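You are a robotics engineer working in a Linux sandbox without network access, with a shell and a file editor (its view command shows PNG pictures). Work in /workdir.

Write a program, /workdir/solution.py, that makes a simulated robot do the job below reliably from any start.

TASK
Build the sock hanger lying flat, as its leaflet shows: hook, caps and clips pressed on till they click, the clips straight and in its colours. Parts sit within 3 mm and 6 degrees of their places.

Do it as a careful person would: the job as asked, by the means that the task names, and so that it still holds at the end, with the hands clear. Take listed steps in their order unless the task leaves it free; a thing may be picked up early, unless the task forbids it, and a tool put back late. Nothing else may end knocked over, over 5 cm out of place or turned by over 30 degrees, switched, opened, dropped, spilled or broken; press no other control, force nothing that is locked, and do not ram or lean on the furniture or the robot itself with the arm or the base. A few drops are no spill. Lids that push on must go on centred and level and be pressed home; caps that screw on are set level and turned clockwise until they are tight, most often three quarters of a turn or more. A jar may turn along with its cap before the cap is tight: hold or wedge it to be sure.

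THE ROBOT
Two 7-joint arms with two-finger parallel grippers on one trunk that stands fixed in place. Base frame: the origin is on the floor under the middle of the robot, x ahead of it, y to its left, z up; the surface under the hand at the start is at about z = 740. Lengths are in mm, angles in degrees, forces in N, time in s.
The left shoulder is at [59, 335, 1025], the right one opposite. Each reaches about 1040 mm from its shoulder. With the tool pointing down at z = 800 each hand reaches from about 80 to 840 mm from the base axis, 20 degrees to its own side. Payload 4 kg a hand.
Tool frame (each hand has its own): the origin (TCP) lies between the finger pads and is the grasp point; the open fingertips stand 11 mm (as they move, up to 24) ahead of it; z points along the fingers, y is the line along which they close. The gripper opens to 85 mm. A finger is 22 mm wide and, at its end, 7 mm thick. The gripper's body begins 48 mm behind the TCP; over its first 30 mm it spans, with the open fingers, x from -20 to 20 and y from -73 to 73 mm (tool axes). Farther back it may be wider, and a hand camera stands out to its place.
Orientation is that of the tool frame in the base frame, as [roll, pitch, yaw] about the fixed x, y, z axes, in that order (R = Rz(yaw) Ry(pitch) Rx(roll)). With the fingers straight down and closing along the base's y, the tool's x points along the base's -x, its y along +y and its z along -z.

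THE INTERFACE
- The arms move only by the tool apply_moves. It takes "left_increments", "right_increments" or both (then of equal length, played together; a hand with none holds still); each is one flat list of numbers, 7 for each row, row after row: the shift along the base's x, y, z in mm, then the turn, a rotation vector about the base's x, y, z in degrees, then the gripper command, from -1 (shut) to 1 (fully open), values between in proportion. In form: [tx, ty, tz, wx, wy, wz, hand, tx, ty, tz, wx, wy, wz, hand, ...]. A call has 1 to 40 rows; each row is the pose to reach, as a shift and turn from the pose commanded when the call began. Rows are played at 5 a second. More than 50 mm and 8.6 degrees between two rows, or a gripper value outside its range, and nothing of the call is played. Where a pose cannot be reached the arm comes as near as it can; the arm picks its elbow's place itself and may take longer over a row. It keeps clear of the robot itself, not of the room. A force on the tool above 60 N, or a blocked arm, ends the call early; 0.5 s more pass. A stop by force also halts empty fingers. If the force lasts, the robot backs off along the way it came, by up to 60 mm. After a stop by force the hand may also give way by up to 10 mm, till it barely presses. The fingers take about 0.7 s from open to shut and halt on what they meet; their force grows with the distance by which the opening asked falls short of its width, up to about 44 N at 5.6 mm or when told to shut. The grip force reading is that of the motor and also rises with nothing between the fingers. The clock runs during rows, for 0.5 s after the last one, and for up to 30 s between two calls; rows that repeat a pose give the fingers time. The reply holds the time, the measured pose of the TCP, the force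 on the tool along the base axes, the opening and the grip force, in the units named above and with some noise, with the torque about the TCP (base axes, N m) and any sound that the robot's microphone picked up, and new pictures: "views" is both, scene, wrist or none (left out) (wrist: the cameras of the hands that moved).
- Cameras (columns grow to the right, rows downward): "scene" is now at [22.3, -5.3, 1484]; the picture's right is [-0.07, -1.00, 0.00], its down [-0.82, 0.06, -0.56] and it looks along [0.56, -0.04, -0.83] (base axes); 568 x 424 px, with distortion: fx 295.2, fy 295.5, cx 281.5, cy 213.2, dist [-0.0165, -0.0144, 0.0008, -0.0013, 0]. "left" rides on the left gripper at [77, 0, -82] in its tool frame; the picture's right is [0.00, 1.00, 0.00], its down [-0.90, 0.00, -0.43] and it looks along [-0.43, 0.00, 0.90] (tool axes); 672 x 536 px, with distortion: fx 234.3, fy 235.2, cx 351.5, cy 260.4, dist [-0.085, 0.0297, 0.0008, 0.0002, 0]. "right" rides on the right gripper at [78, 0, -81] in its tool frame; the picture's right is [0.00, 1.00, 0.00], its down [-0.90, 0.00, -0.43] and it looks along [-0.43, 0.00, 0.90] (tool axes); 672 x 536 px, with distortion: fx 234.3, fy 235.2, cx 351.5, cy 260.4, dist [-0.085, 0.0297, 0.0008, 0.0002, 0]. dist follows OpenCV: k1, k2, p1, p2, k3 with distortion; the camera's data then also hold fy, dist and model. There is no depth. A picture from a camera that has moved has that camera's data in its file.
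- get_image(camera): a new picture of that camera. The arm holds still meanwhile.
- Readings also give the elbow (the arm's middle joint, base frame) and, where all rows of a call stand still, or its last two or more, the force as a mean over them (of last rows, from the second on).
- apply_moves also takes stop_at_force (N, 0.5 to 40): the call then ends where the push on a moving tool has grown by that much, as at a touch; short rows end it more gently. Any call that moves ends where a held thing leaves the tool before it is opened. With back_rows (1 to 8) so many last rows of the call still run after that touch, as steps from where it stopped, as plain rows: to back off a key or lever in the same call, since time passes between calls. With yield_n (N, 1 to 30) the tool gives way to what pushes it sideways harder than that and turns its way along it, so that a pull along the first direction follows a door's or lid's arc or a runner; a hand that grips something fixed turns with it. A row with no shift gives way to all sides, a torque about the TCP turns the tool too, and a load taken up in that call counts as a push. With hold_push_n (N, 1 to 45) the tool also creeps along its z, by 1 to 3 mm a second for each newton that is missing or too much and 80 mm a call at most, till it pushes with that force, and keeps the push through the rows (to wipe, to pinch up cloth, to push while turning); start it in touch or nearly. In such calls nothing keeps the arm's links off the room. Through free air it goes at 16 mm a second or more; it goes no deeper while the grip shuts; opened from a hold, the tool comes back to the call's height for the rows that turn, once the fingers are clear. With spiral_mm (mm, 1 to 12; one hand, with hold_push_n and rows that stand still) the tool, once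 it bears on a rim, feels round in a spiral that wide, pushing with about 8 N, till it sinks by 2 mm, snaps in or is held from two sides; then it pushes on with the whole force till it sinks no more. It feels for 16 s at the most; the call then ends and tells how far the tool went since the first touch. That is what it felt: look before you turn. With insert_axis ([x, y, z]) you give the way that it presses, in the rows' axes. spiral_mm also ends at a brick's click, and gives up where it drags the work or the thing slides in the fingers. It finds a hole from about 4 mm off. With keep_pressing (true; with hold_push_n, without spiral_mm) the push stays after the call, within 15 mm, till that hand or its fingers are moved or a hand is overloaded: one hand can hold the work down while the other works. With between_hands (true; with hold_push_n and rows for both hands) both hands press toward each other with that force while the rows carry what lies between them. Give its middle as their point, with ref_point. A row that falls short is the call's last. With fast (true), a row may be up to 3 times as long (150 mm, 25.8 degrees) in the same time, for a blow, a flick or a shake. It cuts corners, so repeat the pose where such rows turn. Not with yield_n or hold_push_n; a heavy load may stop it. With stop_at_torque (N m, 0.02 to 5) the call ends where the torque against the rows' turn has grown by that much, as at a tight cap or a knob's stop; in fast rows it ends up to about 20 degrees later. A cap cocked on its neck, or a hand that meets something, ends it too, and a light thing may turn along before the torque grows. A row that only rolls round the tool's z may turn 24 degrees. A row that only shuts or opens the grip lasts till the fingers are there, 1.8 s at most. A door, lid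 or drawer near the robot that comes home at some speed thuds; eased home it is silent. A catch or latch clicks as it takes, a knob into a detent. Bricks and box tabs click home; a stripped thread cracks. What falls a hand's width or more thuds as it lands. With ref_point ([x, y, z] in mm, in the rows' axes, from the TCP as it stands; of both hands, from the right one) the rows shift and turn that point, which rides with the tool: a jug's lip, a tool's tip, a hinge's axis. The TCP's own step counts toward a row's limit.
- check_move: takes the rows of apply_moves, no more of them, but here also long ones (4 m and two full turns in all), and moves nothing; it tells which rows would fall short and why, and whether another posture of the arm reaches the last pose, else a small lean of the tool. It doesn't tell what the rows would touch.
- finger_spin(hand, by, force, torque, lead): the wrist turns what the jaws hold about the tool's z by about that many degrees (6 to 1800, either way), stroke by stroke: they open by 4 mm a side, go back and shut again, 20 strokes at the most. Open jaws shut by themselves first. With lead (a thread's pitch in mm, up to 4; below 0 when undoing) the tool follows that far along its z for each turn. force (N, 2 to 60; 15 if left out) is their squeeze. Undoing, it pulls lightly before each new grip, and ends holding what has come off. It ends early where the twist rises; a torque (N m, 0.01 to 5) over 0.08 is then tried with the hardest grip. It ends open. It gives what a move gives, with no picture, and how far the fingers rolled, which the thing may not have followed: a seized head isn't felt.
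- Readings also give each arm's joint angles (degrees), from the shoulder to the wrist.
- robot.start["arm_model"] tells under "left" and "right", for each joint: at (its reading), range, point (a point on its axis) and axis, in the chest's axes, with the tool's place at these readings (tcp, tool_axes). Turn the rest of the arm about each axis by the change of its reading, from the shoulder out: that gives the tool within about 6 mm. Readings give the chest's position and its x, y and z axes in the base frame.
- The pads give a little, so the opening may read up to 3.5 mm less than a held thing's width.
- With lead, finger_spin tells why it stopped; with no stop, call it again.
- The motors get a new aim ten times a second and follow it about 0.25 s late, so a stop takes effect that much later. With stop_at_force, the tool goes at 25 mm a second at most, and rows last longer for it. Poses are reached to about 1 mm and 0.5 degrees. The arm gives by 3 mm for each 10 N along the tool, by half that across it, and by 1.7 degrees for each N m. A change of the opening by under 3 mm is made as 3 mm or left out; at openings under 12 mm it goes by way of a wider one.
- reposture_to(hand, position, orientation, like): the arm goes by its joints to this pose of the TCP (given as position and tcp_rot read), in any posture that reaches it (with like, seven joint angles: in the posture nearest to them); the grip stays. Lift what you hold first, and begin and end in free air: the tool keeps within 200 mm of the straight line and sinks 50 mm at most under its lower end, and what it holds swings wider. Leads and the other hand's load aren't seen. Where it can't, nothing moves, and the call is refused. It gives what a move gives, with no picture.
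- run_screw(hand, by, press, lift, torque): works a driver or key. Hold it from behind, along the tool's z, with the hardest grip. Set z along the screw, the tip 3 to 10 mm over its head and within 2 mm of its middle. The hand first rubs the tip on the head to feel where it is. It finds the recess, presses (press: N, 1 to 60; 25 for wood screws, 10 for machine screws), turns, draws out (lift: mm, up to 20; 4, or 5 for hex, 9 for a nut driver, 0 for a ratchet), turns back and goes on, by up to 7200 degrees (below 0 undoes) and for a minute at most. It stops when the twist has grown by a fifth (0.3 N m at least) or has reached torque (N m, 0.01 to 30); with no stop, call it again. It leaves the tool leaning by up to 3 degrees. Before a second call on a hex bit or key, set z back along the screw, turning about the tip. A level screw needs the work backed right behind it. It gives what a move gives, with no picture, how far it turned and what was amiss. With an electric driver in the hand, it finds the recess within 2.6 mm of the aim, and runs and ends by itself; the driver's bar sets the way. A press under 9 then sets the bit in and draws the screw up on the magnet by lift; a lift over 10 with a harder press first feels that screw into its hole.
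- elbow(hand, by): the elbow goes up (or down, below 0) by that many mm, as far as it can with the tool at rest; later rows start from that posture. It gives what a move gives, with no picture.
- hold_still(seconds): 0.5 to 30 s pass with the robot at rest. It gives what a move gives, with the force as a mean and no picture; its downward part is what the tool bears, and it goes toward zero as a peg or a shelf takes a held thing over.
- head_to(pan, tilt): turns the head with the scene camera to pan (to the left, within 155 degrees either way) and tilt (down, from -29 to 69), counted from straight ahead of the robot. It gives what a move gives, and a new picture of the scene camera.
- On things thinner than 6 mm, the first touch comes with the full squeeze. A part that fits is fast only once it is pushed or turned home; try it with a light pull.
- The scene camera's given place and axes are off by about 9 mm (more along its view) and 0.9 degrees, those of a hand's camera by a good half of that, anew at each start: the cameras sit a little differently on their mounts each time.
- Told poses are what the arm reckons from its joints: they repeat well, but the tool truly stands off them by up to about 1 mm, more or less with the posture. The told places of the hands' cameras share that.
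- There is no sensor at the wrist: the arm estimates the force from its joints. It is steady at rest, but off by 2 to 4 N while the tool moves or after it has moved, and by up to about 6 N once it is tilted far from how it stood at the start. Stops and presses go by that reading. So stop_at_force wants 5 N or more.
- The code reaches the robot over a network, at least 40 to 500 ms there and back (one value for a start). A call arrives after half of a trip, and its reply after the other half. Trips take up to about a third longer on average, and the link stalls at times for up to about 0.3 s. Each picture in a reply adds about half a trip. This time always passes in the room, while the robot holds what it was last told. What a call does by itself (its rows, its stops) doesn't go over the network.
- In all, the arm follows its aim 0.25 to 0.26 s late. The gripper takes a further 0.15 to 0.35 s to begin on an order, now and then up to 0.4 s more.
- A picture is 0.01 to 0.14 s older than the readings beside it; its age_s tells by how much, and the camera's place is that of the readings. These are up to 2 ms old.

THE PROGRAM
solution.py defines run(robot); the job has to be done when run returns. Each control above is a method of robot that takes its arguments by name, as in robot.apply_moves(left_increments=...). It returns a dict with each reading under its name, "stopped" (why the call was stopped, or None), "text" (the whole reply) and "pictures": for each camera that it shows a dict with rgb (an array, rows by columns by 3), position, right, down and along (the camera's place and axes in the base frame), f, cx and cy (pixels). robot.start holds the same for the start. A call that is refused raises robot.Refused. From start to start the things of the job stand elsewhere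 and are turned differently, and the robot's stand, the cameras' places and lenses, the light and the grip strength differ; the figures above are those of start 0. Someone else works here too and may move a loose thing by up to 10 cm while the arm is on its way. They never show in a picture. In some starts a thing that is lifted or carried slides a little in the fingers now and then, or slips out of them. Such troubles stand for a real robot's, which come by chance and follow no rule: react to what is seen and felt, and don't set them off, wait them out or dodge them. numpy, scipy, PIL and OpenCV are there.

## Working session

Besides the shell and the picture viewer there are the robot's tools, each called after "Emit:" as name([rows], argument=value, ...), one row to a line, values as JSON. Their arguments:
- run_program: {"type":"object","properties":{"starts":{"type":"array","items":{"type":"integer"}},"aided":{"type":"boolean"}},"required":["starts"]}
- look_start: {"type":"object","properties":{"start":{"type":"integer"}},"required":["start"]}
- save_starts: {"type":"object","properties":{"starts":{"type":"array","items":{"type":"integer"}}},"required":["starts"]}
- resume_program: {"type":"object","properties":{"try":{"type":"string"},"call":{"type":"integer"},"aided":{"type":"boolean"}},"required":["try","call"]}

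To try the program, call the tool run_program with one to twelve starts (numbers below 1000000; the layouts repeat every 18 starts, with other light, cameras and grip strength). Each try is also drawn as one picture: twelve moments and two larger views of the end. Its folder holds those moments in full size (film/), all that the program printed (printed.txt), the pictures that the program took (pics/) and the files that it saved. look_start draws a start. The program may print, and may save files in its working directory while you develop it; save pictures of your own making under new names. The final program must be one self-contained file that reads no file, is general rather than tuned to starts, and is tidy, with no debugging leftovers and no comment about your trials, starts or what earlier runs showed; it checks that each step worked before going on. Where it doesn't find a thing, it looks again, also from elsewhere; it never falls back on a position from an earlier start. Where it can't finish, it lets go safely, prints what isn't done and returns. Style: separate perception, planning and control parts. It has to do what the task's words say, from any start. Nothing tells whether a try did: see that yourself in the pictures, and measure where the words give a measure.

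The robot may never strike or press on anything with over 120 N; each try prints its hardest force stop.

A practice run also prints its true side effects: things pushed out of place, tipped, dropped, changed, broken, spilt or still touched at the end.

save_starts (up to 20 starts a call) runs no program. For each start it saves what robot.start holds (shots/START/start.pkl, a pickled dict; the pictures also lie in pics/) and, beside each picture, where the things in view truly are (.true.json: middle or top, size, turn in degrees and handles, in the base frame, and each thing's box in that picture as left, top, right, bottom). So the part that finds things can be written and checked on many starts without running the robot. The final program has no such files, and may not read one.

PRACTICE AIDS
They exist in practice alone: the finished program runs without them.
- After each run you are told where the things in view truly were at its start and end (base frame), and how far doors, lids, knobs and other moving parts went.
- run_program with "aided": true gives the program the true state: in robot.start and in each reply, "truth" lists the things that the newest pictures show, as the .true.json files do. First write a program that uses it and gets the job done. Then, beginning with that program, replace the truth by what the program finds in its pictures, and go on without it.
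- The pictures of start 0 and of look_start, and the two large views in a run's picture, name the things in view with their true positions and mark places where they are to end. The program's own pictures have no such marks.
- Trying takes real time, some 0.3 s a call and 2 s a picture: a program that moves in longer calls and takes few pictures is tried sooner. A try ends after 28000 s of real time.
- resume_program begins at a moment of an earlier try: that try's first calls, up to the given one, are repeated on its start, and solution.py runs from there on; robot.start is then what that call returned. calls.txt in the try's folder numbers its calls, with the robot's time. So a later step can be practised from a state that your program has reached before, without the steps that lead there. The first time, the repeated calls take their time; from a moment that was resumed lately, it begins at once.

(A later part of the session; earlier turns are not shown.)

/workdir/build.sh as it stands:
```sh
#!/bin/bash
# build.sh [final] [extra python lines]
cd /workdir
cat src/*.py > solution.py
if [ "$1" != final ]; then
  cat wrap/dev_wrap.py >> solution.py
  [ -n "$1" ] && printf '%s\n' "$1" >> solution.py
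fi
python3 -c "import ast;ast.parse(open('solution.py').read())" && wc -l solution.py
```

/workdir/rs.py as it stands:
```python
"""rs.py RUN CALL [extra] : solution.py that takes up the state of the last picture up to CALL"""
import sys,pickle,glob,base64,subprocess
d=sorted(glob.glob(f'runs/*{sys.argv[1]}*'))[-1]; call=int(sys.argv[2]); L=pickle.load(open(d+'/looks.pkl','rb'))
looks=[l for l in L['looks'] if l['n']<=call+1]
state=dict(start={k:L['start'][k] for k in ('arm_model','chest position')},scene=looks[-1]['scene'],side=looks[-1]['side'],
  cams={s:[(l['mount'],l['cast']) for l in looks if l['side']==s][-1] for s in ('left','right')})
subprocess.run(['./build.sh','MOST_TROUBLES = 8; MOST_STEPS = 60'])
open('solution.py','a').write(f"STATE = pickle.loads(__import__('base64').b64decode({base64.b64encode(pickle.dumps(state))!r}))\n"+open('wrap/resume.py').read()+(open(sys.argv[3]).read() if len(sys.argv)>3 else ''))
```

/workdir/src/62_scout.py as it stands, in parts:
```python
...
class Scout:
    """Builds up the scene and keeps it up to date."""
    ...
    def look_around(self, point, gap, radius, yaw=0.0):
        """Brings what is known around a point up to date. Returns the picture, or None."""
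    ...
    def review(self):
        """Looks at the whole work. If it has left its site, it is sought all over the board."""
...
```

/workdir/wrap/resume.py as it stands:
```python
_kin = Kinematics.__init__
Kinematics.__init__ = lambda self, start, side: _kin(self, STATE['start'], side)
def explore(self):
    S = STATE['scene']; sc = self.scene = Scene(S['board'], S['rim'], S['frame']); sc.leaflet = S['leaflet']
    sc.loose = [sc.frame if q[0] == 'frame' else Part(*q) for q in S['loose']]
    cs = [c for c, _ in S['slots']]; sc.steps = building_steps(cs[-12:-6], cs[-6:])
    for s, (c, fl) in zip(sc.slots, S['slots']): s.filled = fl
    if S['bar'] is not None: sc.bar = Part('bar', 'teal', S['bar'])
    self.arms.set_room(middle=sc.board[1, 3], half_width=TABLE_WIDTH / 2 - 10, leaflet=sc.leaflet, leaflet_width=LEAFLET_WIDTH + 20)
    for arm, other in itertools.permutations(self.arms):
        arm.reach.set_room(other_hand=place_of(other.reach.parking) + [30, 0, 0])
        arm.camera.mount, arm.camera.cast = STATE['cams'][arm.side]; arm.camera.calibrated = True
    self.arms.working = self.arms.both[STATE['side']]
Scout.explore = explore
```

Emit:
run_program(starts=[203,5,59,77,185,95])

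```text
start 203: the program ran to its end; ended at 448 s after 260 calls; force stops 0; side effects: none; picture: runs/087_start203/film.png
truly, at the start (base frame, mm): white hanger frame middle [715.0, -65.0, 760.0], turned -90.0 degrees; teal hanger bar middle [529.0, -65.0, 760.0], turned -90.0 degrees; grey hanger link middle [728.0, 356.0, 755.0], turned 84.0 degrees; grey hanger link middle [854.0, -494.0, 748.0], turned 1.0 degrees; teal hanger hook middle [765.0, -315.0, 756.0], turned -90.0 degrees; black press cap middle [817.0, 60.0, 755.0], turned -173.0 degrees; black press cap middle [857.0, 241.0, 746.0], turned 101.0 degrees; black press cap middle [858.0, -234.0, 746.0], turned 110.0 degrees; black press cap middle [730.0, -390.0, 755.0], turned -90.0 degrees; red hanger clip middle [618.0, 107.0, 756.0], turned -180.0 degrees; yellow hanger clip middle [642.0, -464.0, 756.0], turned -74.0 degrees; blue hanger clip middle [559.0, 304.0, 756.0], turned -9.0 degrees; blue hanger clip middle [663.0, -318.0, 756.0], turned -98.0 degrees; yellow hanger clip middle [531.0, -510.0, 756.0], turned -178.0 degrees; red hanger clip middle [694.0, 285.0, 756.0], turned -60.0 degrees; blue hanger clip middle [514.0, -323.0, 756.0], turned -48.0 degrees
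truly, at the end (base frame, mm): white hanger frame middle [717.0, -64.0, 760.0], turned -90.0 degrees; teal hanger bar middle [599.0, -65.0, 760.0], turned -90.0 degrees; grey hanger link middle [643.0, 86.0, 765.0], turned 90.0 degrees; grey hanger link middle [643.0, -215.0, 765.0], turned -90.0 degrees; teal hanger hook middle [775.0, -64.0, 756.0], turned -89.0 degrees; black press cap middle [817.0, 60.0, 755.0], turned -173.0 degrees; black press cap middle [857.0, 241.0, 746.0], turned 101.0 degrees; black press cap middle [692.0, -214.0, 770.0], turned 109.0 degrees; black press cap middle [730.0, -390.0, 755.0], turned -90.0 degrees; red hanger clip middle [584.0, -400.0, 756.0], turned -90.0 degrees; yellow hanger clip middle [642.0, -464.0, 756.0], turned -74.0 degrees; blue hanger clip middle [559.0, 304.0, 756.0], turned -9.0 degrees; blue hanger clip middle [663.0, -318.0, 756.0], turned -98.0 degrees; yellow hanger clip middle [531.0, -510.0, 756.0], turned -178.0 degrees; red hanger clip middle [694.0, 285.0, 756.0], turned -60.0 degrees; blue hanger clip middle [514.0, -323.0, 756.0], turned -48.0 degrees
Stopped: the job makes no headway
Not done: the frame's left cap, the bar's left cap, the bar's right cap, the frame's clip 1, the frame's clip 2, the frame's clip 3, the frame's clip 4, the frame's clip 5, the frame's clip 6, the bar's clip 1, the bar's clip 2, the bar's clip 3, the bar's clip 4, the bar's clip 5, the bar's clip 6

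start 5: the program ran to its end; ended at 439 s after 251 calls; force stops 0; side effects: none; picture: runs/087_start5/film.png
truly, at the start (base frame, mm): white hanger frame middle [715.0, -65.0, 760.0], turned -90.0 degrees; teal hanger bar middle [529.0, -65.0, 760.0], turned -90.0 degrees; grey hanger link middle [728.0, 356.0, 755.0], turned 84.0 degrees; grey hanger link middle [854.0, -494.0, 748.0], turned 1.0 degrees; teal hanger hook middle [765.0, -315.0, 756.0], turned -90.0 degrees; black press cap middle [817.0, 60.0, 755.0], turned -173.0 degrees; black press cap middle [857.0, 241.0, 746.0], turned 101.0 degrees; black press cap middle [858.0, -234.0, 746.0], turned 110.0 degrees; black press cap middle [730.0, -390.0, 755.0], turned -90.0 degrees; red hanger clip middle [618.0, 107.0, 756.0], turned -180.0 degrees; yellow hanger clip middle [642.0, -464.0, 756.0], turned -74.0 degrees; blue hanger clip middle [559.0, 304.0, 756.0], turned -9.0 degrees; blue hanger clip middle [663.0, -318.0, 756.0], turned -98.0 degrees; yellow hanger clip middle [531.0, -510.0, 756.0], turned -178.0 degrees; red hanger clip middle [694.0, 285.0, 756.0], turned -60.0 degrees; blue hanger clip middle [514.0, -323.0, 756.0], turned -48.0 degrees
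truly, at the end (base frame, mm): white hanger frame middle [717.0, -61.0, 760.0], turned -90.0 degrees; teal hanger bar middle [598.0, -63.0, 760.0], turned -89.0 degrees; grey hanger link middle [641.0, 88.0, 765.0], turned 91.0 degrees; grey hanger link middle [644.0, -212.0, 765.0], turned 91.0 degrees; teal hanger hook middle [775.0, -62.0, 756.0], turned -91.0 degrees; black press cap middle [817.0, 60.0, 755.0], turned -172.0 degrees; black press cap middle [857.0, 241.0, 746.0], turned 101.0 degrees; black press cap middle [692.0, -212.0, 770.0], turned 110.0 degrees; black press cap middle [596.0, -213.0, 770.0], turned -89.0 degrees; red hanger clip middle [584.0, -401.0, 756.0], turned -91.0 degrees; yellow hanger clip middle [642.0, -464.0, 756.0], turned -74.0 degrees; blue hanger clip middle [559.0, 304.0, 756.0], turned -9.0 degrees; blue hanger clip middle [663.0, -318.0, 756.0], turned -98.0 degrees; yellow hanger clip middle [531.0, -510.0, 756.0], turned -178.0 degrees; red hanger clip middle [694.0, 285.0, 756.0], turned -60.0 degrees; blue hanger clip middle [514.0, -323.0, 756.0], turned -48.0 degrees
Stopped: the job makes no headway
Not done: the frame's left cap, the bar's left cap, the frame's clip 1, the frame's clip 2, the frame's clip 3, the frame's clip 4, the frame's clip 5, the frame's clip 6, the bar's clip 1, the bar's clip 2, the bar's clip 3, the bar's clip 4, the bar's clip 5, the bar's clip 6

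start 59: the program ran to its end; ended at 502 s after 267 calls; force stops 0; side effects: none; picture: runs/087_start59/film.png
truly, at the start (base frame, mm): white hanger frame middle [715.0, -65.0, 760.0], turned -90.0 degrees; teal hanger bar middle [529.0, -65.0, 760.0], turned -90.0 degrees; grey hanger link middle [728.0, 356.0, 755.0], turned 84.0 degrees; grey hanger link middle [854.0, -494.0, 748.0], turned 1.0 degrees; teal hanger hook middle [765.0, -315.0, 756.0], turned -90.0 degrees; black press cap middle [817.0, 60.0, 755.0], turned -173.0 degrees; black press cap middle [857.0, 241.0, 746.0], turned 101.0 degrees; black press cap middle [858.0, -234.0, 746.0], turned 110.0 degrees; black press cap middle [730.0, -390.0, 755.0], turned -90.0 degrees; red hanger clip middle [618.0, 107.0, 756.0], turned -180.0 degrees; yellow hanger clip middle [642.0, -464.0, 756.0], turned -74.0 degrees; blue hanger clip middle [559.0, 304.0, 756.0], turned -9.0 degrees; blue hanger clip middle [663.0, -318.0, 756.0], turned -98.0 degrees; yellow hanger clip middle [531.0, -510.0, 756.0], turned -178.0 degrees; red hanger clip middle [694.0, 285.0, 756.0], turned -60.0 degrees; blue hanger clip middle [514.0, -323.0, 756.0], turned -48.0 degrees
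truly, at the end (base frame, mm): white hanger frame middle [716.0, -66.0, 760.0], turned -89.0 degrees; teal hanger bar middle [598.0, -68.0, 760.0], turned -89.0 degrees; grey hanger link middle [640.0, 82.0, 765.0], turned 91.0 degrees; grey hanger link middle [644.0, -217.0, 765.0], turned 91.0 degrees; teal hanger hook middle [774.0, -67.0, 756.0], turned -91.0 degrees; black press cap middle [817.0, 60.0, 755.0], turned -173.0 degrees; black press cap middle [857.0, 241.0, 746.0], turned 101.0 degrees; black press cap middle [692.0, -217.0, 770.0], turned 110.0 degrees; black press cap middle [596.0, -218.0, 770.0], turned -89.0 degrees; red hanger clip middle [583.0, -402.0, 756.0], turned -90.0 degrees; yellow hanger clip middle [642.0, -464.0, 756.0], turned -74.0 degrees; blue hanger clip middle [559.0, 304.0, 756.0], turned -9.0 degrees; blue hanger clip middle [663.0, -318.0, 756.0], turned -98.0 degrees; yellow hanger clip middle [531.0, -510.0, 756.0], turned -178.0 degrees; red hanger clip middle [694.0, 285.0, 756.0], turned -60.0 degrees; blue hanger clip middle [514.0, -323.0, 756.0], turned -48.0 degrees
Stopped: the job makes no headway
Not done: the frame's left cap, the bar's left cap, the frame's clip 1, the frame's clip 2, the frame's clip 3, the frame's clip 4, the frame's clip 5, the frame's clip 6, the bar's clip 1, the bar's clip 2, the bar's clip 3, the bar's clip 4, the bar's clip 5, the bar's clip 6

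start 77: the program ran to its end; ended at 464 s after 255 calls; force stops 0; side effects: none; picture: runs/087_start77/film.png
truly, at the start (base frame, mm): white hanger frame middle [715.0, -65.0, 760.0], turned -90.0 degrees; teal hanger bar middle [529.0, -65.0, 760.0], turned -90.0 degrees; grey hanger link middle [728.0, 356.0, 755.0], turned 84.0 degrees; grey hanger link middle [854.0, -494.0, 748.0], turned 1.0 degrees; teal hanger hook middle [765.0, -315.0, 756.0], turned -90.0 degrees; black press cap middle [817.0, 60.0, 755.0], turned -173.0 degrees; black press cap middle [857.0, 241.0, 746.0], turned 101.0 degrees; black press cap middle [858.0, -234.0, 746.0], turned 110.0 degrees; black press cap middle [730.0, -390.0, 755.0], turned -90.0 degrees; red hanger clip middle [618.0, 107.0, 756.0], turned -180.0 degrees; yellow hanger clip middle [642.0, -464.0, 756.0], turned -74.0 degrees; blue hanger clip middle [559.0, 304.0, 756.0], turned -9.0 degrees; blue hanger clip middle [663.0, -318.0, 756.0], turned -98.0 degrees; yellow hanger clip middle [531.0, -510.0, 756.0], turned -178.0 degrees; red hanger clip middle [694.0, 285.0, 756.0], turned -60.0 degrees; blue hanger clip middle [514.0, -323.0, 756.0], turned -48.0 degrees
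truly, at the end (base frame, mm): white hanger frame middle [717.0, -63.0, 760.0], turned -90.0 degrees; teal hanger bar middle [600.0, -64.0, 760.0], turned -90.0 degrees; grey hanger link middle [643.0, 86.0, 765.0], turned 91.0 degrees; grey hanger link middle [645.0, -214.0, 765.0], turned 91.0 degrees; teal hanger hook middle [775.0, -62.0, 756.0], turned -89.0 degrees; black press cap middle [817.0, 60.0, 755.0], turned -172.0 degrees; black press cap middle [857.0, 241.0, 746.0], turned 101.0 degrees; black press cap middle [693.0, -213.0, 770.0], turned 110.0 degrees; black press cap middle [597.0, -214.0, 770.0], turned -90.0 degrees; red hanger clip middle [584.0, -400.0, 756.0], turned -90.0 degrees; yellow hanger clip middle [642.0, -464.0, 756.0], turned -74.0 degrees; blue hanger clip middle [559.0, 304.0, 756.0], turned -9.0 degrees; blue hanger clip middle [663.0, -318.0, 756.0], turned -98.0 degrees; yellow hanger clip middle [531.0, -510.0, 756.0], turned -178.0 degrees; red hanger clip middle [694.0, 285.0, 756.0], turned -60.0 degrees; blue hanger clip middle [514.0, -323.0, 756.0], turned -48.0 degrees
Stopped: the job makes no headway
Not done: the frame's left cap, the bar's left cap, the frame's clip 1, the frame's clip 2, the frame's clip 3, the frame's clip 4, the frame's clip 5, the frame's clip 6, the bar's clip 1, the bar's clip 2, the bar's clip 3, the bar's clip 4, the bar's clip 5, the bar's clip 6

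start 185: the program ran to its end; ended at 502 s after 246 calls; force stops 0; side effects: none; picture: runs/087_start185/film.png
truly, at the start (base frame, mm): white hanger frame middle [715.0, -65.0, 760.0], turned -90.0 degrees; teal hanger bar middle [529.0, -65.0, 760.0], turned -90.0 degrees; grey hanger link middle [728.0, 356.0, 755.0], turned 84.0 degrees; grey hanger link middle [854.0, -494.0, 748.0], turned 1.0 degrees; teal hanger hook middle [765.0, -315.0, 756.0], turned -90.0 degrees; black press cap middle [817.0, 60.0, 755.0], turned -173.0 degrees; black press cap middle [857.0, 241.0, 746.0], turned 101.0 degrees; black press cap middle [858.0, -234.0, 746.0], turned 110.0 degrees; black press cap middle [730.0, -390.0, 755.0], turned -90.0 degrees; red hanger clip middle [618.0, 107.0, 756.0], turned -180.0 degrees; yellow hanger clip middle [642.0, -464.0, 756.0], turned -74.0 degrees; blue hanger clip middle [559.0, 304.0, 756.0], turned -9.0 degrees; blue hanger clip middle [663.0, -318.0, 756.0], turned -98.0 degrees; yellow hanger clip middle [531.0, -510.0, 756.0], turned -178.0 degrees; red hanger clip middle [694.0, 285.0, 756.0], turned -60.0 degrees; blue hanger clip middle [514.0, -323.0, 756.0], turned -48.0 degrees
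truly, at the end (base frame, mm): white hanger frame middle [717.0, -62.0, 760.0], turned -90.0 degrees; teal hanger bar middle [599.0, -64.0, 760.0], turned -90.0 degrees; grey hanger link middle [642.0, 87.0, 765.0], turned 90.0 degrees; grey hanger link middle [644.0, -213.0, 765.0], turned 91.0 degrees; teal hanger hook middle [775.0, -63.0, 756.0], turned -90.0 degrees; black press cap middle [817.0, 60.0, 755.0], turned -173.0 degrees; black press cap middle [857.0, 241.0, 746.0], turned 101.0 degrees; black press cap middle [872.0, -292.0, 746.0], turned 112.0 degrees; black press cap middle [693.0, -212.0, 770.0], turned -90.0 degrees; red hanger clip middle [584.0, -401.0, 756.0], turned -91.0 degrees; yellow hanger clip middle [642.0, -464.0, 756.0], turned -74.0 degrees; blue hanger clip middle [559.0, 304.0, 756.0], turned -9.0 degrees; blue hanger clip middle [663.0, -318.0, 756.0], turned -98.0 degrees; yellow hanger clip middle [531.0, -510.0, 756.0], turned -178.0 degrees; red hanger clip middle [694.0, 285.0, 756.0], turned -60.0 degrees; blue hanger clip middle [514.0, -323.0, 756.0], turned -48.0 degrees
Trouble: the black cap has moved
Stopped: the job makes no headway
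Not done: the frame's left cap, the bar's left cap, the bar's right cap, the frame's clip 1, the frame's clip 2, the frame's clip 3, the frame's clip 4, the frame's clip 5, the frame's clip 6, the bar's clip 1, the bar's clip 2, the bar's clip 3, the bar's clip 4, the bar's clip 5, the bar's clip 6

start 95: the program ran to its end; ended at 487 s after 265 calls; force stops 0; side effects: none; picture: runs/087_start95/film.png
truly, at the start (base frame, mm): white hanger frame middle [715.0, -65.0, 760.0], turned -90.0 degrees; teal hanger bar middle [529.0, -65.0, 760.0], turned -90.0 degrees; grey hanger link middle [728.0, 356.0, 755.0], turned 84.0 degrees; grey hanger link middle [854.0, -494.0, 748.0], turned 1.0 degrees; teal hanger hook middle [765.0, -315.0, 756.0], turned -90.0 degrees; black press cap middle [817.0, 60.0, 755.0], turned -173.0 degrees; black press cap middle [857.0, 241.0, 746.0], turned 101.0 degrees; black press cap middle [858.0, -234.0, 746.0], turned 110.0 degrees; black press cap middle [730.0, -390.0, 755.0], turned -90.0 degrees; red hanger clip middle [618.0, 107.0, 756.0], turned -180.0 degrees; yellow hanger clip middle [642.0, -464.0, 756.0], turned -74.0 degrees; blue hanger clip middle [559.0, 304.0, 756.0], turned -9.0 degrees; blue hanger clip middle [663.0, -318.0, 756.0], turned -98.0 degrees; yellow hanger clip middle [531.0, -510.0, 756.0], turned -178.0 degrees; red hanger clip middle [694.0, 285.0, 756.0], turned -60.0 degrees; blue hanger clip middle [514.0, -323.0, 756.0], turned -48.0 degrees
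truly, at the end (base frame, mm): white hanger frame middle [717.0, -63.0, 760.0], turned -90.0 degrees; teal hanger bar middle [599.0, -64.0, 760.0], turned -90.0 degrees; grey hanger link middle [643.0, 86.0, 765.0], turned 91.0 degrees; grey hanger link middle [643.0, -213.0, 765.0], turned -89.0 degrees; teal hanger hook middle [775.0, -63.0, 756.0], turned -90.0 degrees; black press cap middle [817.0, 60.0, 755.0], turned -173.0 degrees; black press cap middle [857.0, 241.0, 746.0], turned 101.0 degrees; black press cap middle [691.0, -213.0, 770.0], turned 110.0 degrees; black press cap middle [730.0, -390.0, 755.0], turned -90.0 degrees; red hanger clip middle [583.0, -403.0, 756.0], turned -89.0 degrees; yellow hanger clip middle [642.0, -464.0, 756.0], turned -74.0 degrees; blue hanger clip middle [559.0, 304.0, 756.0], turned -9.0 degrees; blue hanger clip middle [663.0, -318.0, 756.0], turned -98.0 degrees; yellow hanger clip middle [531.0, -510.0, 756.0], turned -178.0 degrees; red hanger clip middle [694.0, 285.0, 756.0], turned -60.0 degrees; blue hanger clip middle [514.0, -323.0, 756.0], turned -48.0 degrees
Stopped: the job makes no headway
Not done: the frame's left cap, the bar's left cap, the bar's right cap, the frame's clip 1, the frame's clip 2, the frame's clip 3, the frame's clip 4, the frame's clip 5, the frame's clip 6, the bar's clip 1, the bar's clip 2, the bar's clip 3, the bar's clip 4, the bar's clip 5, the bar's clip 6
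```

```bash
cd /workdir && for s in 203 5 59 77 185 95; do echo == $s; awk '/> pick G\(grey link/{print; c=8; next} c>0{c--; if($0~/ 1 \[/) print} /held grey/{print}' runs/087_start$s/log.txt | cut -c1-150 | tail -n +4; done; n=$(grep -n "look_at grey link" runs/087_start203/log.txt | sed -n 2p | cut -d: -f1); sed -n "$((n-3)),$((n+5))p" runs/087_start203/log.txt | cut -c1-160
```

```text
== 203
> pick G(grey link r1 [848.0 -493.2 750.9 h91.0 t111.0] s0.72 tool[844.1 -535.3 771.9 y-91.6 p19.5 r15.3] w10.6 o36.6)
  #189 329s r 1 [843.9 -535.4 774.4 y-91.4 p19.7 r15.0] F [-0. -0.  0.] w16.8 J [-2 77 32] E -349   
  #191 332s r 1 [844.2 -536.2 771.5 y-92.1 p19.3 r15.4] F [0. 1. 1.] w5.2 J [-2 77 32] E -350   
  held grey link r1 [535.3 -161.0 805.7 h90.3 t111.1] s0.96 moved [-0.24  0.21 -0.26] [0.1  0.19 0.13]
> pick G(grey link r1 [534.8 -162.2 759.9 h89.9 t111.0] s0.80 tool[549.5 -162.2 780.9 y89.9 p0.0 r21.0] w16.4 o42.4)
  #206 358s r 1 [549.4 -162.3 784.5 y89.7 p0.0 r20.8] F [-1.  1.  0.] w22.0 J [  2  63 -32] E -325   
  #208 361s r 1 [549.4 -162.4 780.8 y90.2 p-0.1 r20.9] F [-2.  1. -0.] w13.3 J [  2  63 -32] E -324   
  held grey link r1 [552.8 67.1 820.5 h90.0 t33.6] s0.63 moved [0.38 0.71 0.35] [-0.23  0.46 -0.18]
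> pick G(grey link r0 [553.4 67.8 749.6 h-89.8 t0.0] s0.73 tool[553.4 70.1 777.9 y-89.8 p12.0 r-0.0] w12.0 o28.0)
  #224 394s r 1 [553.6 70.2 777.3 y-89.8 p12.0 r0.1] F [-0. -1.  1.] w12.0 J [50 67 20] E -39   
  held grey link r0 [603.3 -249.7 783.6 h-0.0 t0.6] s0.90 moved [0.99 0.69 1.94] [-0.06  0.56  0.05]
== 5
> pick G(grey link r0 [853.7 -497.3 740.4 h94.4 t0.0] s0.68 tool[847.6 -506.7 771.6 y92.3 p-15.6 r-15.2] w12.0 o28.0)
  #161 288s r 1 [847.0 -507.2 773.0 y92.1 p-15.8 r-15.2] F [-0. -2.  1.] w17.6 J [-11  75 -13] E -410   
  #163 290s r 1 [849.0 -506.4 775.1 y92.6 p-15.8 r-15.4] F [ 0. -1.  4.] w13.6 J [-11  75 -13] E -410   
  held grey link r0 [758.5 -487.0 792.8 h-0.2 t3.8] s0.30 moved [ 1.44 -0.49  1.67] [ 0.09 -3.97 -0.38]
> pick G(grey link r1 [755.1 -490.1 759.7 h179.2 t111.0] s0.76 tool[755.3 -475.5 780.7 y-0.8 p-0.0 r-21.0] w16.4 o42.4)
  #179 323s r 1 [755.0 -476.0 784.2 y-0.9 p-0.1 r-20.9] F [ 0. -2.  0.] w22.4 J [ 3 71 23] E -315   
  #181 325s r 1 [755.8 -475.0 781.3 y-1.0 p0.3 r-21.2] F [ 1. -1.  0.] w13.2 J [ 3 71 23] E -312   
  held grey link r1 [541.3 88.4 813.7 h60.5 t41.9] s0.79 moved [-1.06  0.56 -0.24] [-0.51 -0.32  0.1 ]
> pick G(grey link r0 [546.0 86.3 749.4 h-120.6 t0.0] s0.80 tool[544.8 84.3 777.7 y59.4 p12.0 r-0.0] w12.0 o28.0)
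  #197 361s r 1 [544.7 84.5 778.3 y59.4 p12.2 r-0.1] F [ 0. -2.  1.] w12.0 J [38 52 -1] E -130   
  held grey link r0 [604.1 -250.1 782.3 h-0.4 t0.7] s0.84 moved [ 1.08 -0.52  1.42] [ 0.01  0.79 -0.29]
== 59
> pick G(grey link r1 [845.6 -495.0 750.7 h94.2 t111.0] s0.70 tool[844.0 -537.3 771.7 y-88.4 p19.5 r15.3] w10.6 o36.6)
  #176 344s r 1 [843.9 -537.3 774.4 y-88.4 p19.5 r15.5] F [1. 1. 2.] w16.3 J [-1 76 34] E -345   
  held grey link r1 [534.5 -161.3 804.3 h89.7 t111.2] s0.00 moved [ 0.  0. -0.] [-0.  0.  0.]
> pick G(grey link r1 [534.9 -162.8 759.7 h89.8 t111.0] s0.83 tool[549.5 -162.8 780.7 y89.8 p-0.0 r21.0] w16.4 o42.4)
  #194 379s r 1 [549.3 -163.2 783.9 y89.8 p-0.1 r20.9] F [-1.  1. -1.] w22.9 J [18 58  6] E -223   
  held grey link r1 [541.8 90.5 820.8 h58.9 t33.4] s0.72 moved [0.6  0.09 0.1 ] [-0.61  0.27 -1.23]
> pick G(grey link r0 [538.3 90.0 749.4 h-118.8 t0.0] s0.81 tool[537.2 88.0 777.7 y61.2 p12.0 r-0.0] w12.0 o28.0)
  #212 412s r 1 [536.7 88.0 777.1 y61.2 p11.9 r0.1] F [-0.  1.  2.] w11.8 J [ 26  56 -25] E -185   
  held grey link r0 [603.0 -254.2 782.7 h0.2 t0.7] s0.85 moved [1.06 0.12 1.25] [ 0.24  0.9  -0.05]
== 77
> pick G(grey link r0 [854.2 -495.7 740.0 h91.9 t0.0] s0.69 tool[847.3 -492.8 771.1 y89.8 p-15.6 r-15.2] w12.0 o28.0)
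  #161 303s r 1 [847.0 -493.2 772.5 y89.8 p-15.6 r-15.3] F [-1. -0.  3.] w17.6 J [ -9  75 -12] E -399   
  #163 305s r 1 [848.8 -493.0 774.8 y89.8 p-15.6 r-15.7] F [-0. -0.  4.] w13.3 J [ -9  75 -12] E -399   
  held grey link r0 [540.7 -156.9 791.0 h-90.3 t3.2] s0.27 moved [-3.93  0.39  0.8 ] [ 0.12  3.13 -0.19]
> pick G(grey link r1 [542.5 -160.9 759.2 h-90.0 t111.0] s0.85 tool[527.9 -160.9 780.2 y90.0 p0.0 r-21.0] w16.4 o42.4)
  #180 338s r 1 [527.9 -161.6 784.0 y90.1 p0.2 r-20.9] F [0. 1. 0.] w22.8 J [ 10  40 -21] E -287   
  held grey link r1 [542.7 90.2 813.1 h61.9 t42.2] s0.70 moved [ 0.4  -0.07  0.45] [-0.44 -0.32  1.63]
> pick G(grey link r0 [538.9 91.6 749.0 h-121.7 t0.0] s0.77 tool[537.7 89.6 777.2 y58.3 p12.0 r-0.0] w12.0 o28.0)
  #200 381s r 1 [537.6 89.9 776.9 y58.3 p12.2 r-0.0] F [-0. -0.  1.] w12.0 J [35 53 -9] E -144   
  held grey link r0 [605.0 -249.8 782.6 h0.2 t0.8] s0.89 moved [1.62 0.54 1.8 ] [-0.11  0.5   0.06]
== 185
> pick G(grey link r1 [837.2 -491.0 750.4 h91.6 t111.0] s0.68 tool[834.0 -535.6 770.1 y-89.4 p7.8 r15.0] w10.6 o36.6)
  #162 339s r 1 [834.4 -535.3 773.0 y-89.2 p7.9 r15.3] F [-1.  0.  2.] w16.7 J [-7 75 29] E -388   
  #164 342s r 1 [834.3 -535.8 769.9 y-89.6 p7.8 r15.0] F [-1.  0.  1.] w5.1 J [-8 76 29] E -390   
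  held grey link r1 [523.4 -160.1 803.7 h90.0 t111.4] s0.00 moved [-0.  0.  0.] [-0. -0. -0.]
> pick G(grey link r1 [525.4 -163.4 759.4 h90.1 t111.0] s0.82 tool[540.1 -163.4 780.4 y90.1 p0.0 r21.0] w16.4 o42.4)
  #178 371s r 1 [540.0 -163.1 784.0 y90.1 p0.1 r20.9] F [-1.  0.  1.] w22.4 J [  4  61 -27] E -314   
  #180 374s r 1 [539.8 -163.7 780.3 y90.0 p-0.4 r21.1] F [1. 1. 1.] w13.1 J [  4  61 -27] E -312   
  held grey link r1 [541.8 67.5 820.2 h90.9 t34.0] s0.70 moved [0.09 0.78 0.76] [-0.14 -0.19  0.85]
> pick G(grey link r0 [539.9 69.0 749.1 h88.8 t0.0] s0.72 tool[539.9 66.7 777.4 y88.8 p12.0 r-0.0] w12.0 o28.0)
  #200 422s r 1 [540.1 66.5 777.4 y88.8 p11.9 r-0.1] F [ 1.  0. -0.] w12.0 J [ 14  62 -44] E -248   
  held grey link r0 [601.9 -249.2 782.4 h0.1 t1.4] s0.83 moved [-0.42  0.03  1.11] [0.1  1.48 0.06]
== 95
> pick G(grey link r1 [847.1 -494.4 749.6 h91.4 t111.0] s0.71 tool[843.4 -536.5 770.6 y-91.3 p19.5 r15.3] w10.6 o36.6)
  #191 356s r 1 [843.9 -537.5 773.9 y-91.0 p19.3 r15.3] F [-1. -0. -1.] w16.8 J [-2 77 32] E -350   
  #193 359s r 1 [843.4 -535.6 770.9 y-91.4 p19.6 r15.3] F [ 0. -1. -1.] w5.0 J [-2 77 32] E -347   
  held grey link r1 [534.8 -159.9 802.5 h89.7 t110.9] s0.99 moved [ 1.02 -0.26  0.2 ] [-0.07 -0.2   0.05]
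> pick G(grey link r1 [533.8 -163.7 758.6 h90.6 t111.0] s0.83 tool[548.4 -163.5 779.6 y90.6 p0.0 r21.0] w16.4 o42.4)
  #208 388s r 1 [548.3 -163.1 783.3 y90.6 p-0.1 r21.2] F [-0. -0. -0.] w22.1 J [  2  63 -32] E -324   
  #210 390s r 1 [548.7 -163.3 779.8 y90.7 p0.1 r20.9] F [ 0.  0. -0.] w13.2 J [  2  63 -32] E -325   
  held grey link r1 [551.9 66.4 818.7 h90.1 t33.8] s0.68 moved [-0.38  0.71  0.32] [-0.14  0.15 -0.01]
> pick G(grey link r0 [548.8 66.8 748.3 h-88.7 t0.0] s0.80 tool[548.7 69.1 776.6 y-88.7 p12.0 r-0.0] w12.0 o28.0)
  #228 428s r 1 [548.9 69.1 777.1 y-88.6 p12.0 r-0.2] F [ 1. -0.  0.] w11.9 J [44 65  3] E -67   
  held grey link r0 [599.9 -249.6 781.7 h-0.2 t0.7] s0.86 moved [-1.69  0.44  1.48] [-0.15  0.67  0.08]
< next_plan Plan(right G(grey link r1 [852.5 -492.3 750.9 h-88.9 t111.0] s0.74 tool[844.5 -534.5 771.9 y-91.5 p19.5 r15.3] w10.6 o36.6) -> [708.5 -420.3 761.1 h
#182 316s l 7 [499.8 260.4 880.9 y0.1 p-0.0 r-0.0] F [ 0. -0. -1.] w85.2 J [11 29  3] E 297   
#183 318s l reposture_to [249.8 399.9 1000.3 y0.1 p0.0 r0.1] F [ 0.  0. -2.] w85.2 J [-16 -12   3] E 311   
> look_at grey link r1 [852.5 -492.3 750.9 h-88.9 t111.0] s0.74 -91.52
  #184 323s r 16 [820.7 -475.3 825.9 y-93.8 p14.8 r19.8] F [1. 1. 0.] w85.2 J [ 5 64 31] E -300   
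  #185 picture 186_right
  observe view186 [ 847.87 -492.37  749.1 ] 110 (0.6s)
     fresh grey link r1 [848.0 -493.2 750.9 h91.0 t111.0] s0.72 moved [-4.52 -0.91  0.  ]
> next_plan
```

```bash
cd /workdir && cat > tx/s203.py <<'E'
_ex = Scout.explore
def explore(self):
    _ex(self); self.review(); self.look_around(np.array([846, -500, 749.]), 230, 170); self.scene.fresh = []
Scout.explore = explore
MOST_STEPS = 10
E
python3 rs.py 087_start203 185 tx/s203.py
```

```text
3004 solution.py
```

Emit:
resume_program(try="086_start203", call=179)

```text
start 203: the program ran to its end; ended at 510 s after 109 calls; force stops 0; side effects: none; picture: runs/088_start203/film.png
truly, at the start (base frame, mm): white hanger frame middle [715.0, -65.0, 760.0], turned -90.0 degrees; teal hanger bar middle [529.0, -65.0, 760.0], turned -90.0 degrees; grey hanger link middle [728.0, 356.0, 755.0], turned 84.0 degrees; grey hanger link middle [854.0, -494.0, 748.0], turned 1.0 degrees; teal hanger hook middle [765.0, -315.0, 756.0], turned -90.0 degrees; black press cap middle [817.0, 60.0, 755.0], turned -173.0 degrees; black press cap middle [857.0, 241.0, 746.0], turned 101.0 degrees; black press cap middle [858.0, -234.0, 746.0], turned 110.0 degrees; black press cap middle [730.0, -390.0, 755.0], turned -90.0 degrees; red hanger clip middle [618.0, 107.0, 756.0], turned -180.0 degrees; yellow hanger clip middle [642.0, -464.0, 756.0], turned -74.0 degrees; blue hanger clip middle [559.0, 304.0, 756.0], turned -9.0 degrees; blue hanger clip middle [663.0, -318.0, 756.0], turned -98.0 degrees; yellow hanger clip middle [531.0, -510.0, 756.0], turned -178.0 degrees; red hanger clip middle [694.0, 285.0, 756.0], turned -60.0 degrees; blue hanger clip middle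 [514.0, -323.0, 756.0], turned -48.0 degrees
truly, at the end (base frame, mm): white hanger frame middle [716.0, -65.0, 760.0], turned -90.0 degrees; teal hanger bar middle [598.0, -67.0, 760.0], turned -89.0 degrees; grey hanger link middle [641.0, 84.0, 765.0], turned 92.0 degrees; grey hanger link middle [644.0, -217.0, 765.0], turned 91.0 degrees; teal hanger hook middle [774.0, -65.0, 756.0], turned -90.0 degrees; black press cap middle [817.0, 60.0, 755.0], turned -172.0 degrees; black press cap middle [857.0, 241.0, 746.0], turned 101.0 degrees; black press cap middle [692.0, -215.0, 770.0], turned 110.0 degrees; black press cap middle [596.0, -217.0, 770.0], turned -89.0 degrees; red hanger clip middle [584.0, -400.0, 756.0], turned -90.0 degrees; yellow hanger clip middle [642.0, -464.0, 756.0], turned -74.0 degrees; blue hanger clip middle [559.0, 304.0, 756.0], turned -9.0 degrees; blue hanger clip middle [664.0, -318.0, 756.0], turned -98.0 degrees; yellow hanger clip middle [531.0, -510.0, 756.0], turned -178.0 degrees; red hanger clip middle [694.0, 285.0, 756.0], turned -60.0 degrees; blue hanger clip middle [514.0, -323.0, 756.0], turned -48.0 degrees
Stopped: the job makes no headway
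Not done: the frame's left cap, the bar's left cap, the frame's clip 1, the frame's clip 2, the frame's clip 3, the frame's clip 4, the frame's clip 5, the frame's clip 6, the bar's clip 1, the bar's clip 2, the bar's clip 3, the bar's clip 4, the bar's clip 5, the bar's clip 6
```

```bash
cd /workdir && grep -n "link" runs/088_start203/log.txt | head -8 | cut -c1-200; awk '/> pick G\(grey link/{c=18} c>0{c--; print; if(c==0) exit}' runs/088_start203/log.txt | cut -c1-170
```

```text
6:  seat the left link [-0.0 0.5 0.0 h-0.0 t0.0]
11:   new grey link r1 [978.2 -486.5 750.9 h-76.2 t111.0] s0.80
12:   gone grey link r1 [852.5 -492.3 750.9 h-88.9 t111.0] s0.00
14:< next_plan Plan(right G(grey link r1 [978.2 -486.5 750.9 h-76.2 t111.0] s0.80 tool[962.6 -482.6 767.2 y-31.2 p52.0 r-0.0] w16.4 o65.0) -> [544.9 -161.2 764.4 h-89.9 t111.0]) (0.6s)
15:> look_at grey link r1 [978.2 -486.5 750.9 h-76.2 t111.0] s0.80 -31.16
19:     fresh grey link r1 [981.8 -485.5 750.9 h-76.3 t111.0] s0.77 moved [3.56 1.08 0.  ]
21:< next_plan Plan(right G(grey link r1 [981.8 -485.5 750.9 h-76.3 t111.0] s0.77 tool[966.2 -481.5 767.2 y-31.3 p52.0 r-0.0] w16.4 o65.0) -> [544.9 -161.2 764.4 h-89.9 t111.0]) (0.6s)
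22:> pick G(grey link r1 [981.8 -485.5 750.9 h-76.3 t111.0] s0.77 tool[966.2 -481.5 767.2 y-31.3 p52.0 r-0.0] w16.4 o65.0)
> pick G(grey link r1 [981.8 -485.5 750.9 h-76.3 t111.0] s0.77 tool[966.2 -481.5 767.2 y-31.3 p52.0 r-0.0] w16.4 o65.0)
  #7 336s r 3 [925.6 -474.9 880.1 y-32.3 p39.8 r11.6] F [ 1. -2.  1.] w64.7 J [-1 64 20] E -343   
  #8 338s r reposture_to [926.0 -474.8 880.3 y-32.3 p39.9 r11.3] F [-0. -1. -0.] w64.7 J [-6 64  4] E -376   
  #9 341s r 7 [965.1 -481.0 790.9 y-31.3 p51.8 r0.2] F [-1. -1.  2.] w64.7 J [ 5 79 28] E -299   
  #10 picture 011_right
  THERE True grey link r1 [981.8 -485.5 750.9 h-76.3 t111.0] s0.77 view11
  #11 343s r 7 [966.3 -481.8 767.3 y-31.3 p51.8 r0.3] F [-0.  1.  2.] w64.7 J [ 5 81 28] E -299 {'stop_at_force': 8}  
  #12 344s r 1 [968.2 -482.2 774.2 y-31.4 p52.3 r0.4] F [-0. -0.  4.] w13.7 J [ 5 81 29] E -299   
  #13 346s r 7 [967.4 -482.7 822.1 y-31.4 p52.3 r0.4] F [ 0. -2.  1.] w13.3 J [ 5 76 27] E -301   
> lay_down [544.9 -161.2 764.4 y-89.9 p0.0 r-69.0]
  #14 348s r 3 [966.3 -481.4 878.6 y-31.4 p52.3 r0.5] F [ 0. -1. -0.] w13.3 J [ 4 71 25] E -304   
  #15 350s r reposture_to [966.4 -481.5 878.6 y-31.4 p52.4 r0.3] F [ 1. -0. -1.] w13.3 J [-1 71  5] E -341   
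  #16 353s r 14 [529.4 -151.0 824.1 y-100.4 p49.4 r24.8] F [-2. -1.  0.] w13.3 J [69 68 46] E 34   
  #17 picture 018_right
  held grey link r1 [546.2 -162.2 802.3 h-94.7 t117.6] s0.83 moved [ 1.32 -0.81 -1.41] [ 6.33 -5.26  3.26]
  observe view18 [ 540.22 -161.18  758.1 ] 100 (0.8s)
  #18 355s r 4 [530.0 -152.6 805.5 y-91.4 p49.3 r17.2] F [-1. -1.  2.] w13.3 J [68 67 42] E 27   
  #19 357s r 7 [529.8 -151.5 783.6 y-91.3 p49.4 r17.2] F [-1.  0.  2.] w13.3 J [68 69 42] E 32 {'stop_at_force': 8}  
```

```bash
cd /workdir && ./build.sh final && awk 'length>120' solution.py; cp solution.py final_v6.py && cp -r src src_bak11; du -sh runs; df -h /workdir | tail -1
```

```text
2899 solution.py
8.2G	runs
/dev/vda        252G   11G   71G  13% /
```

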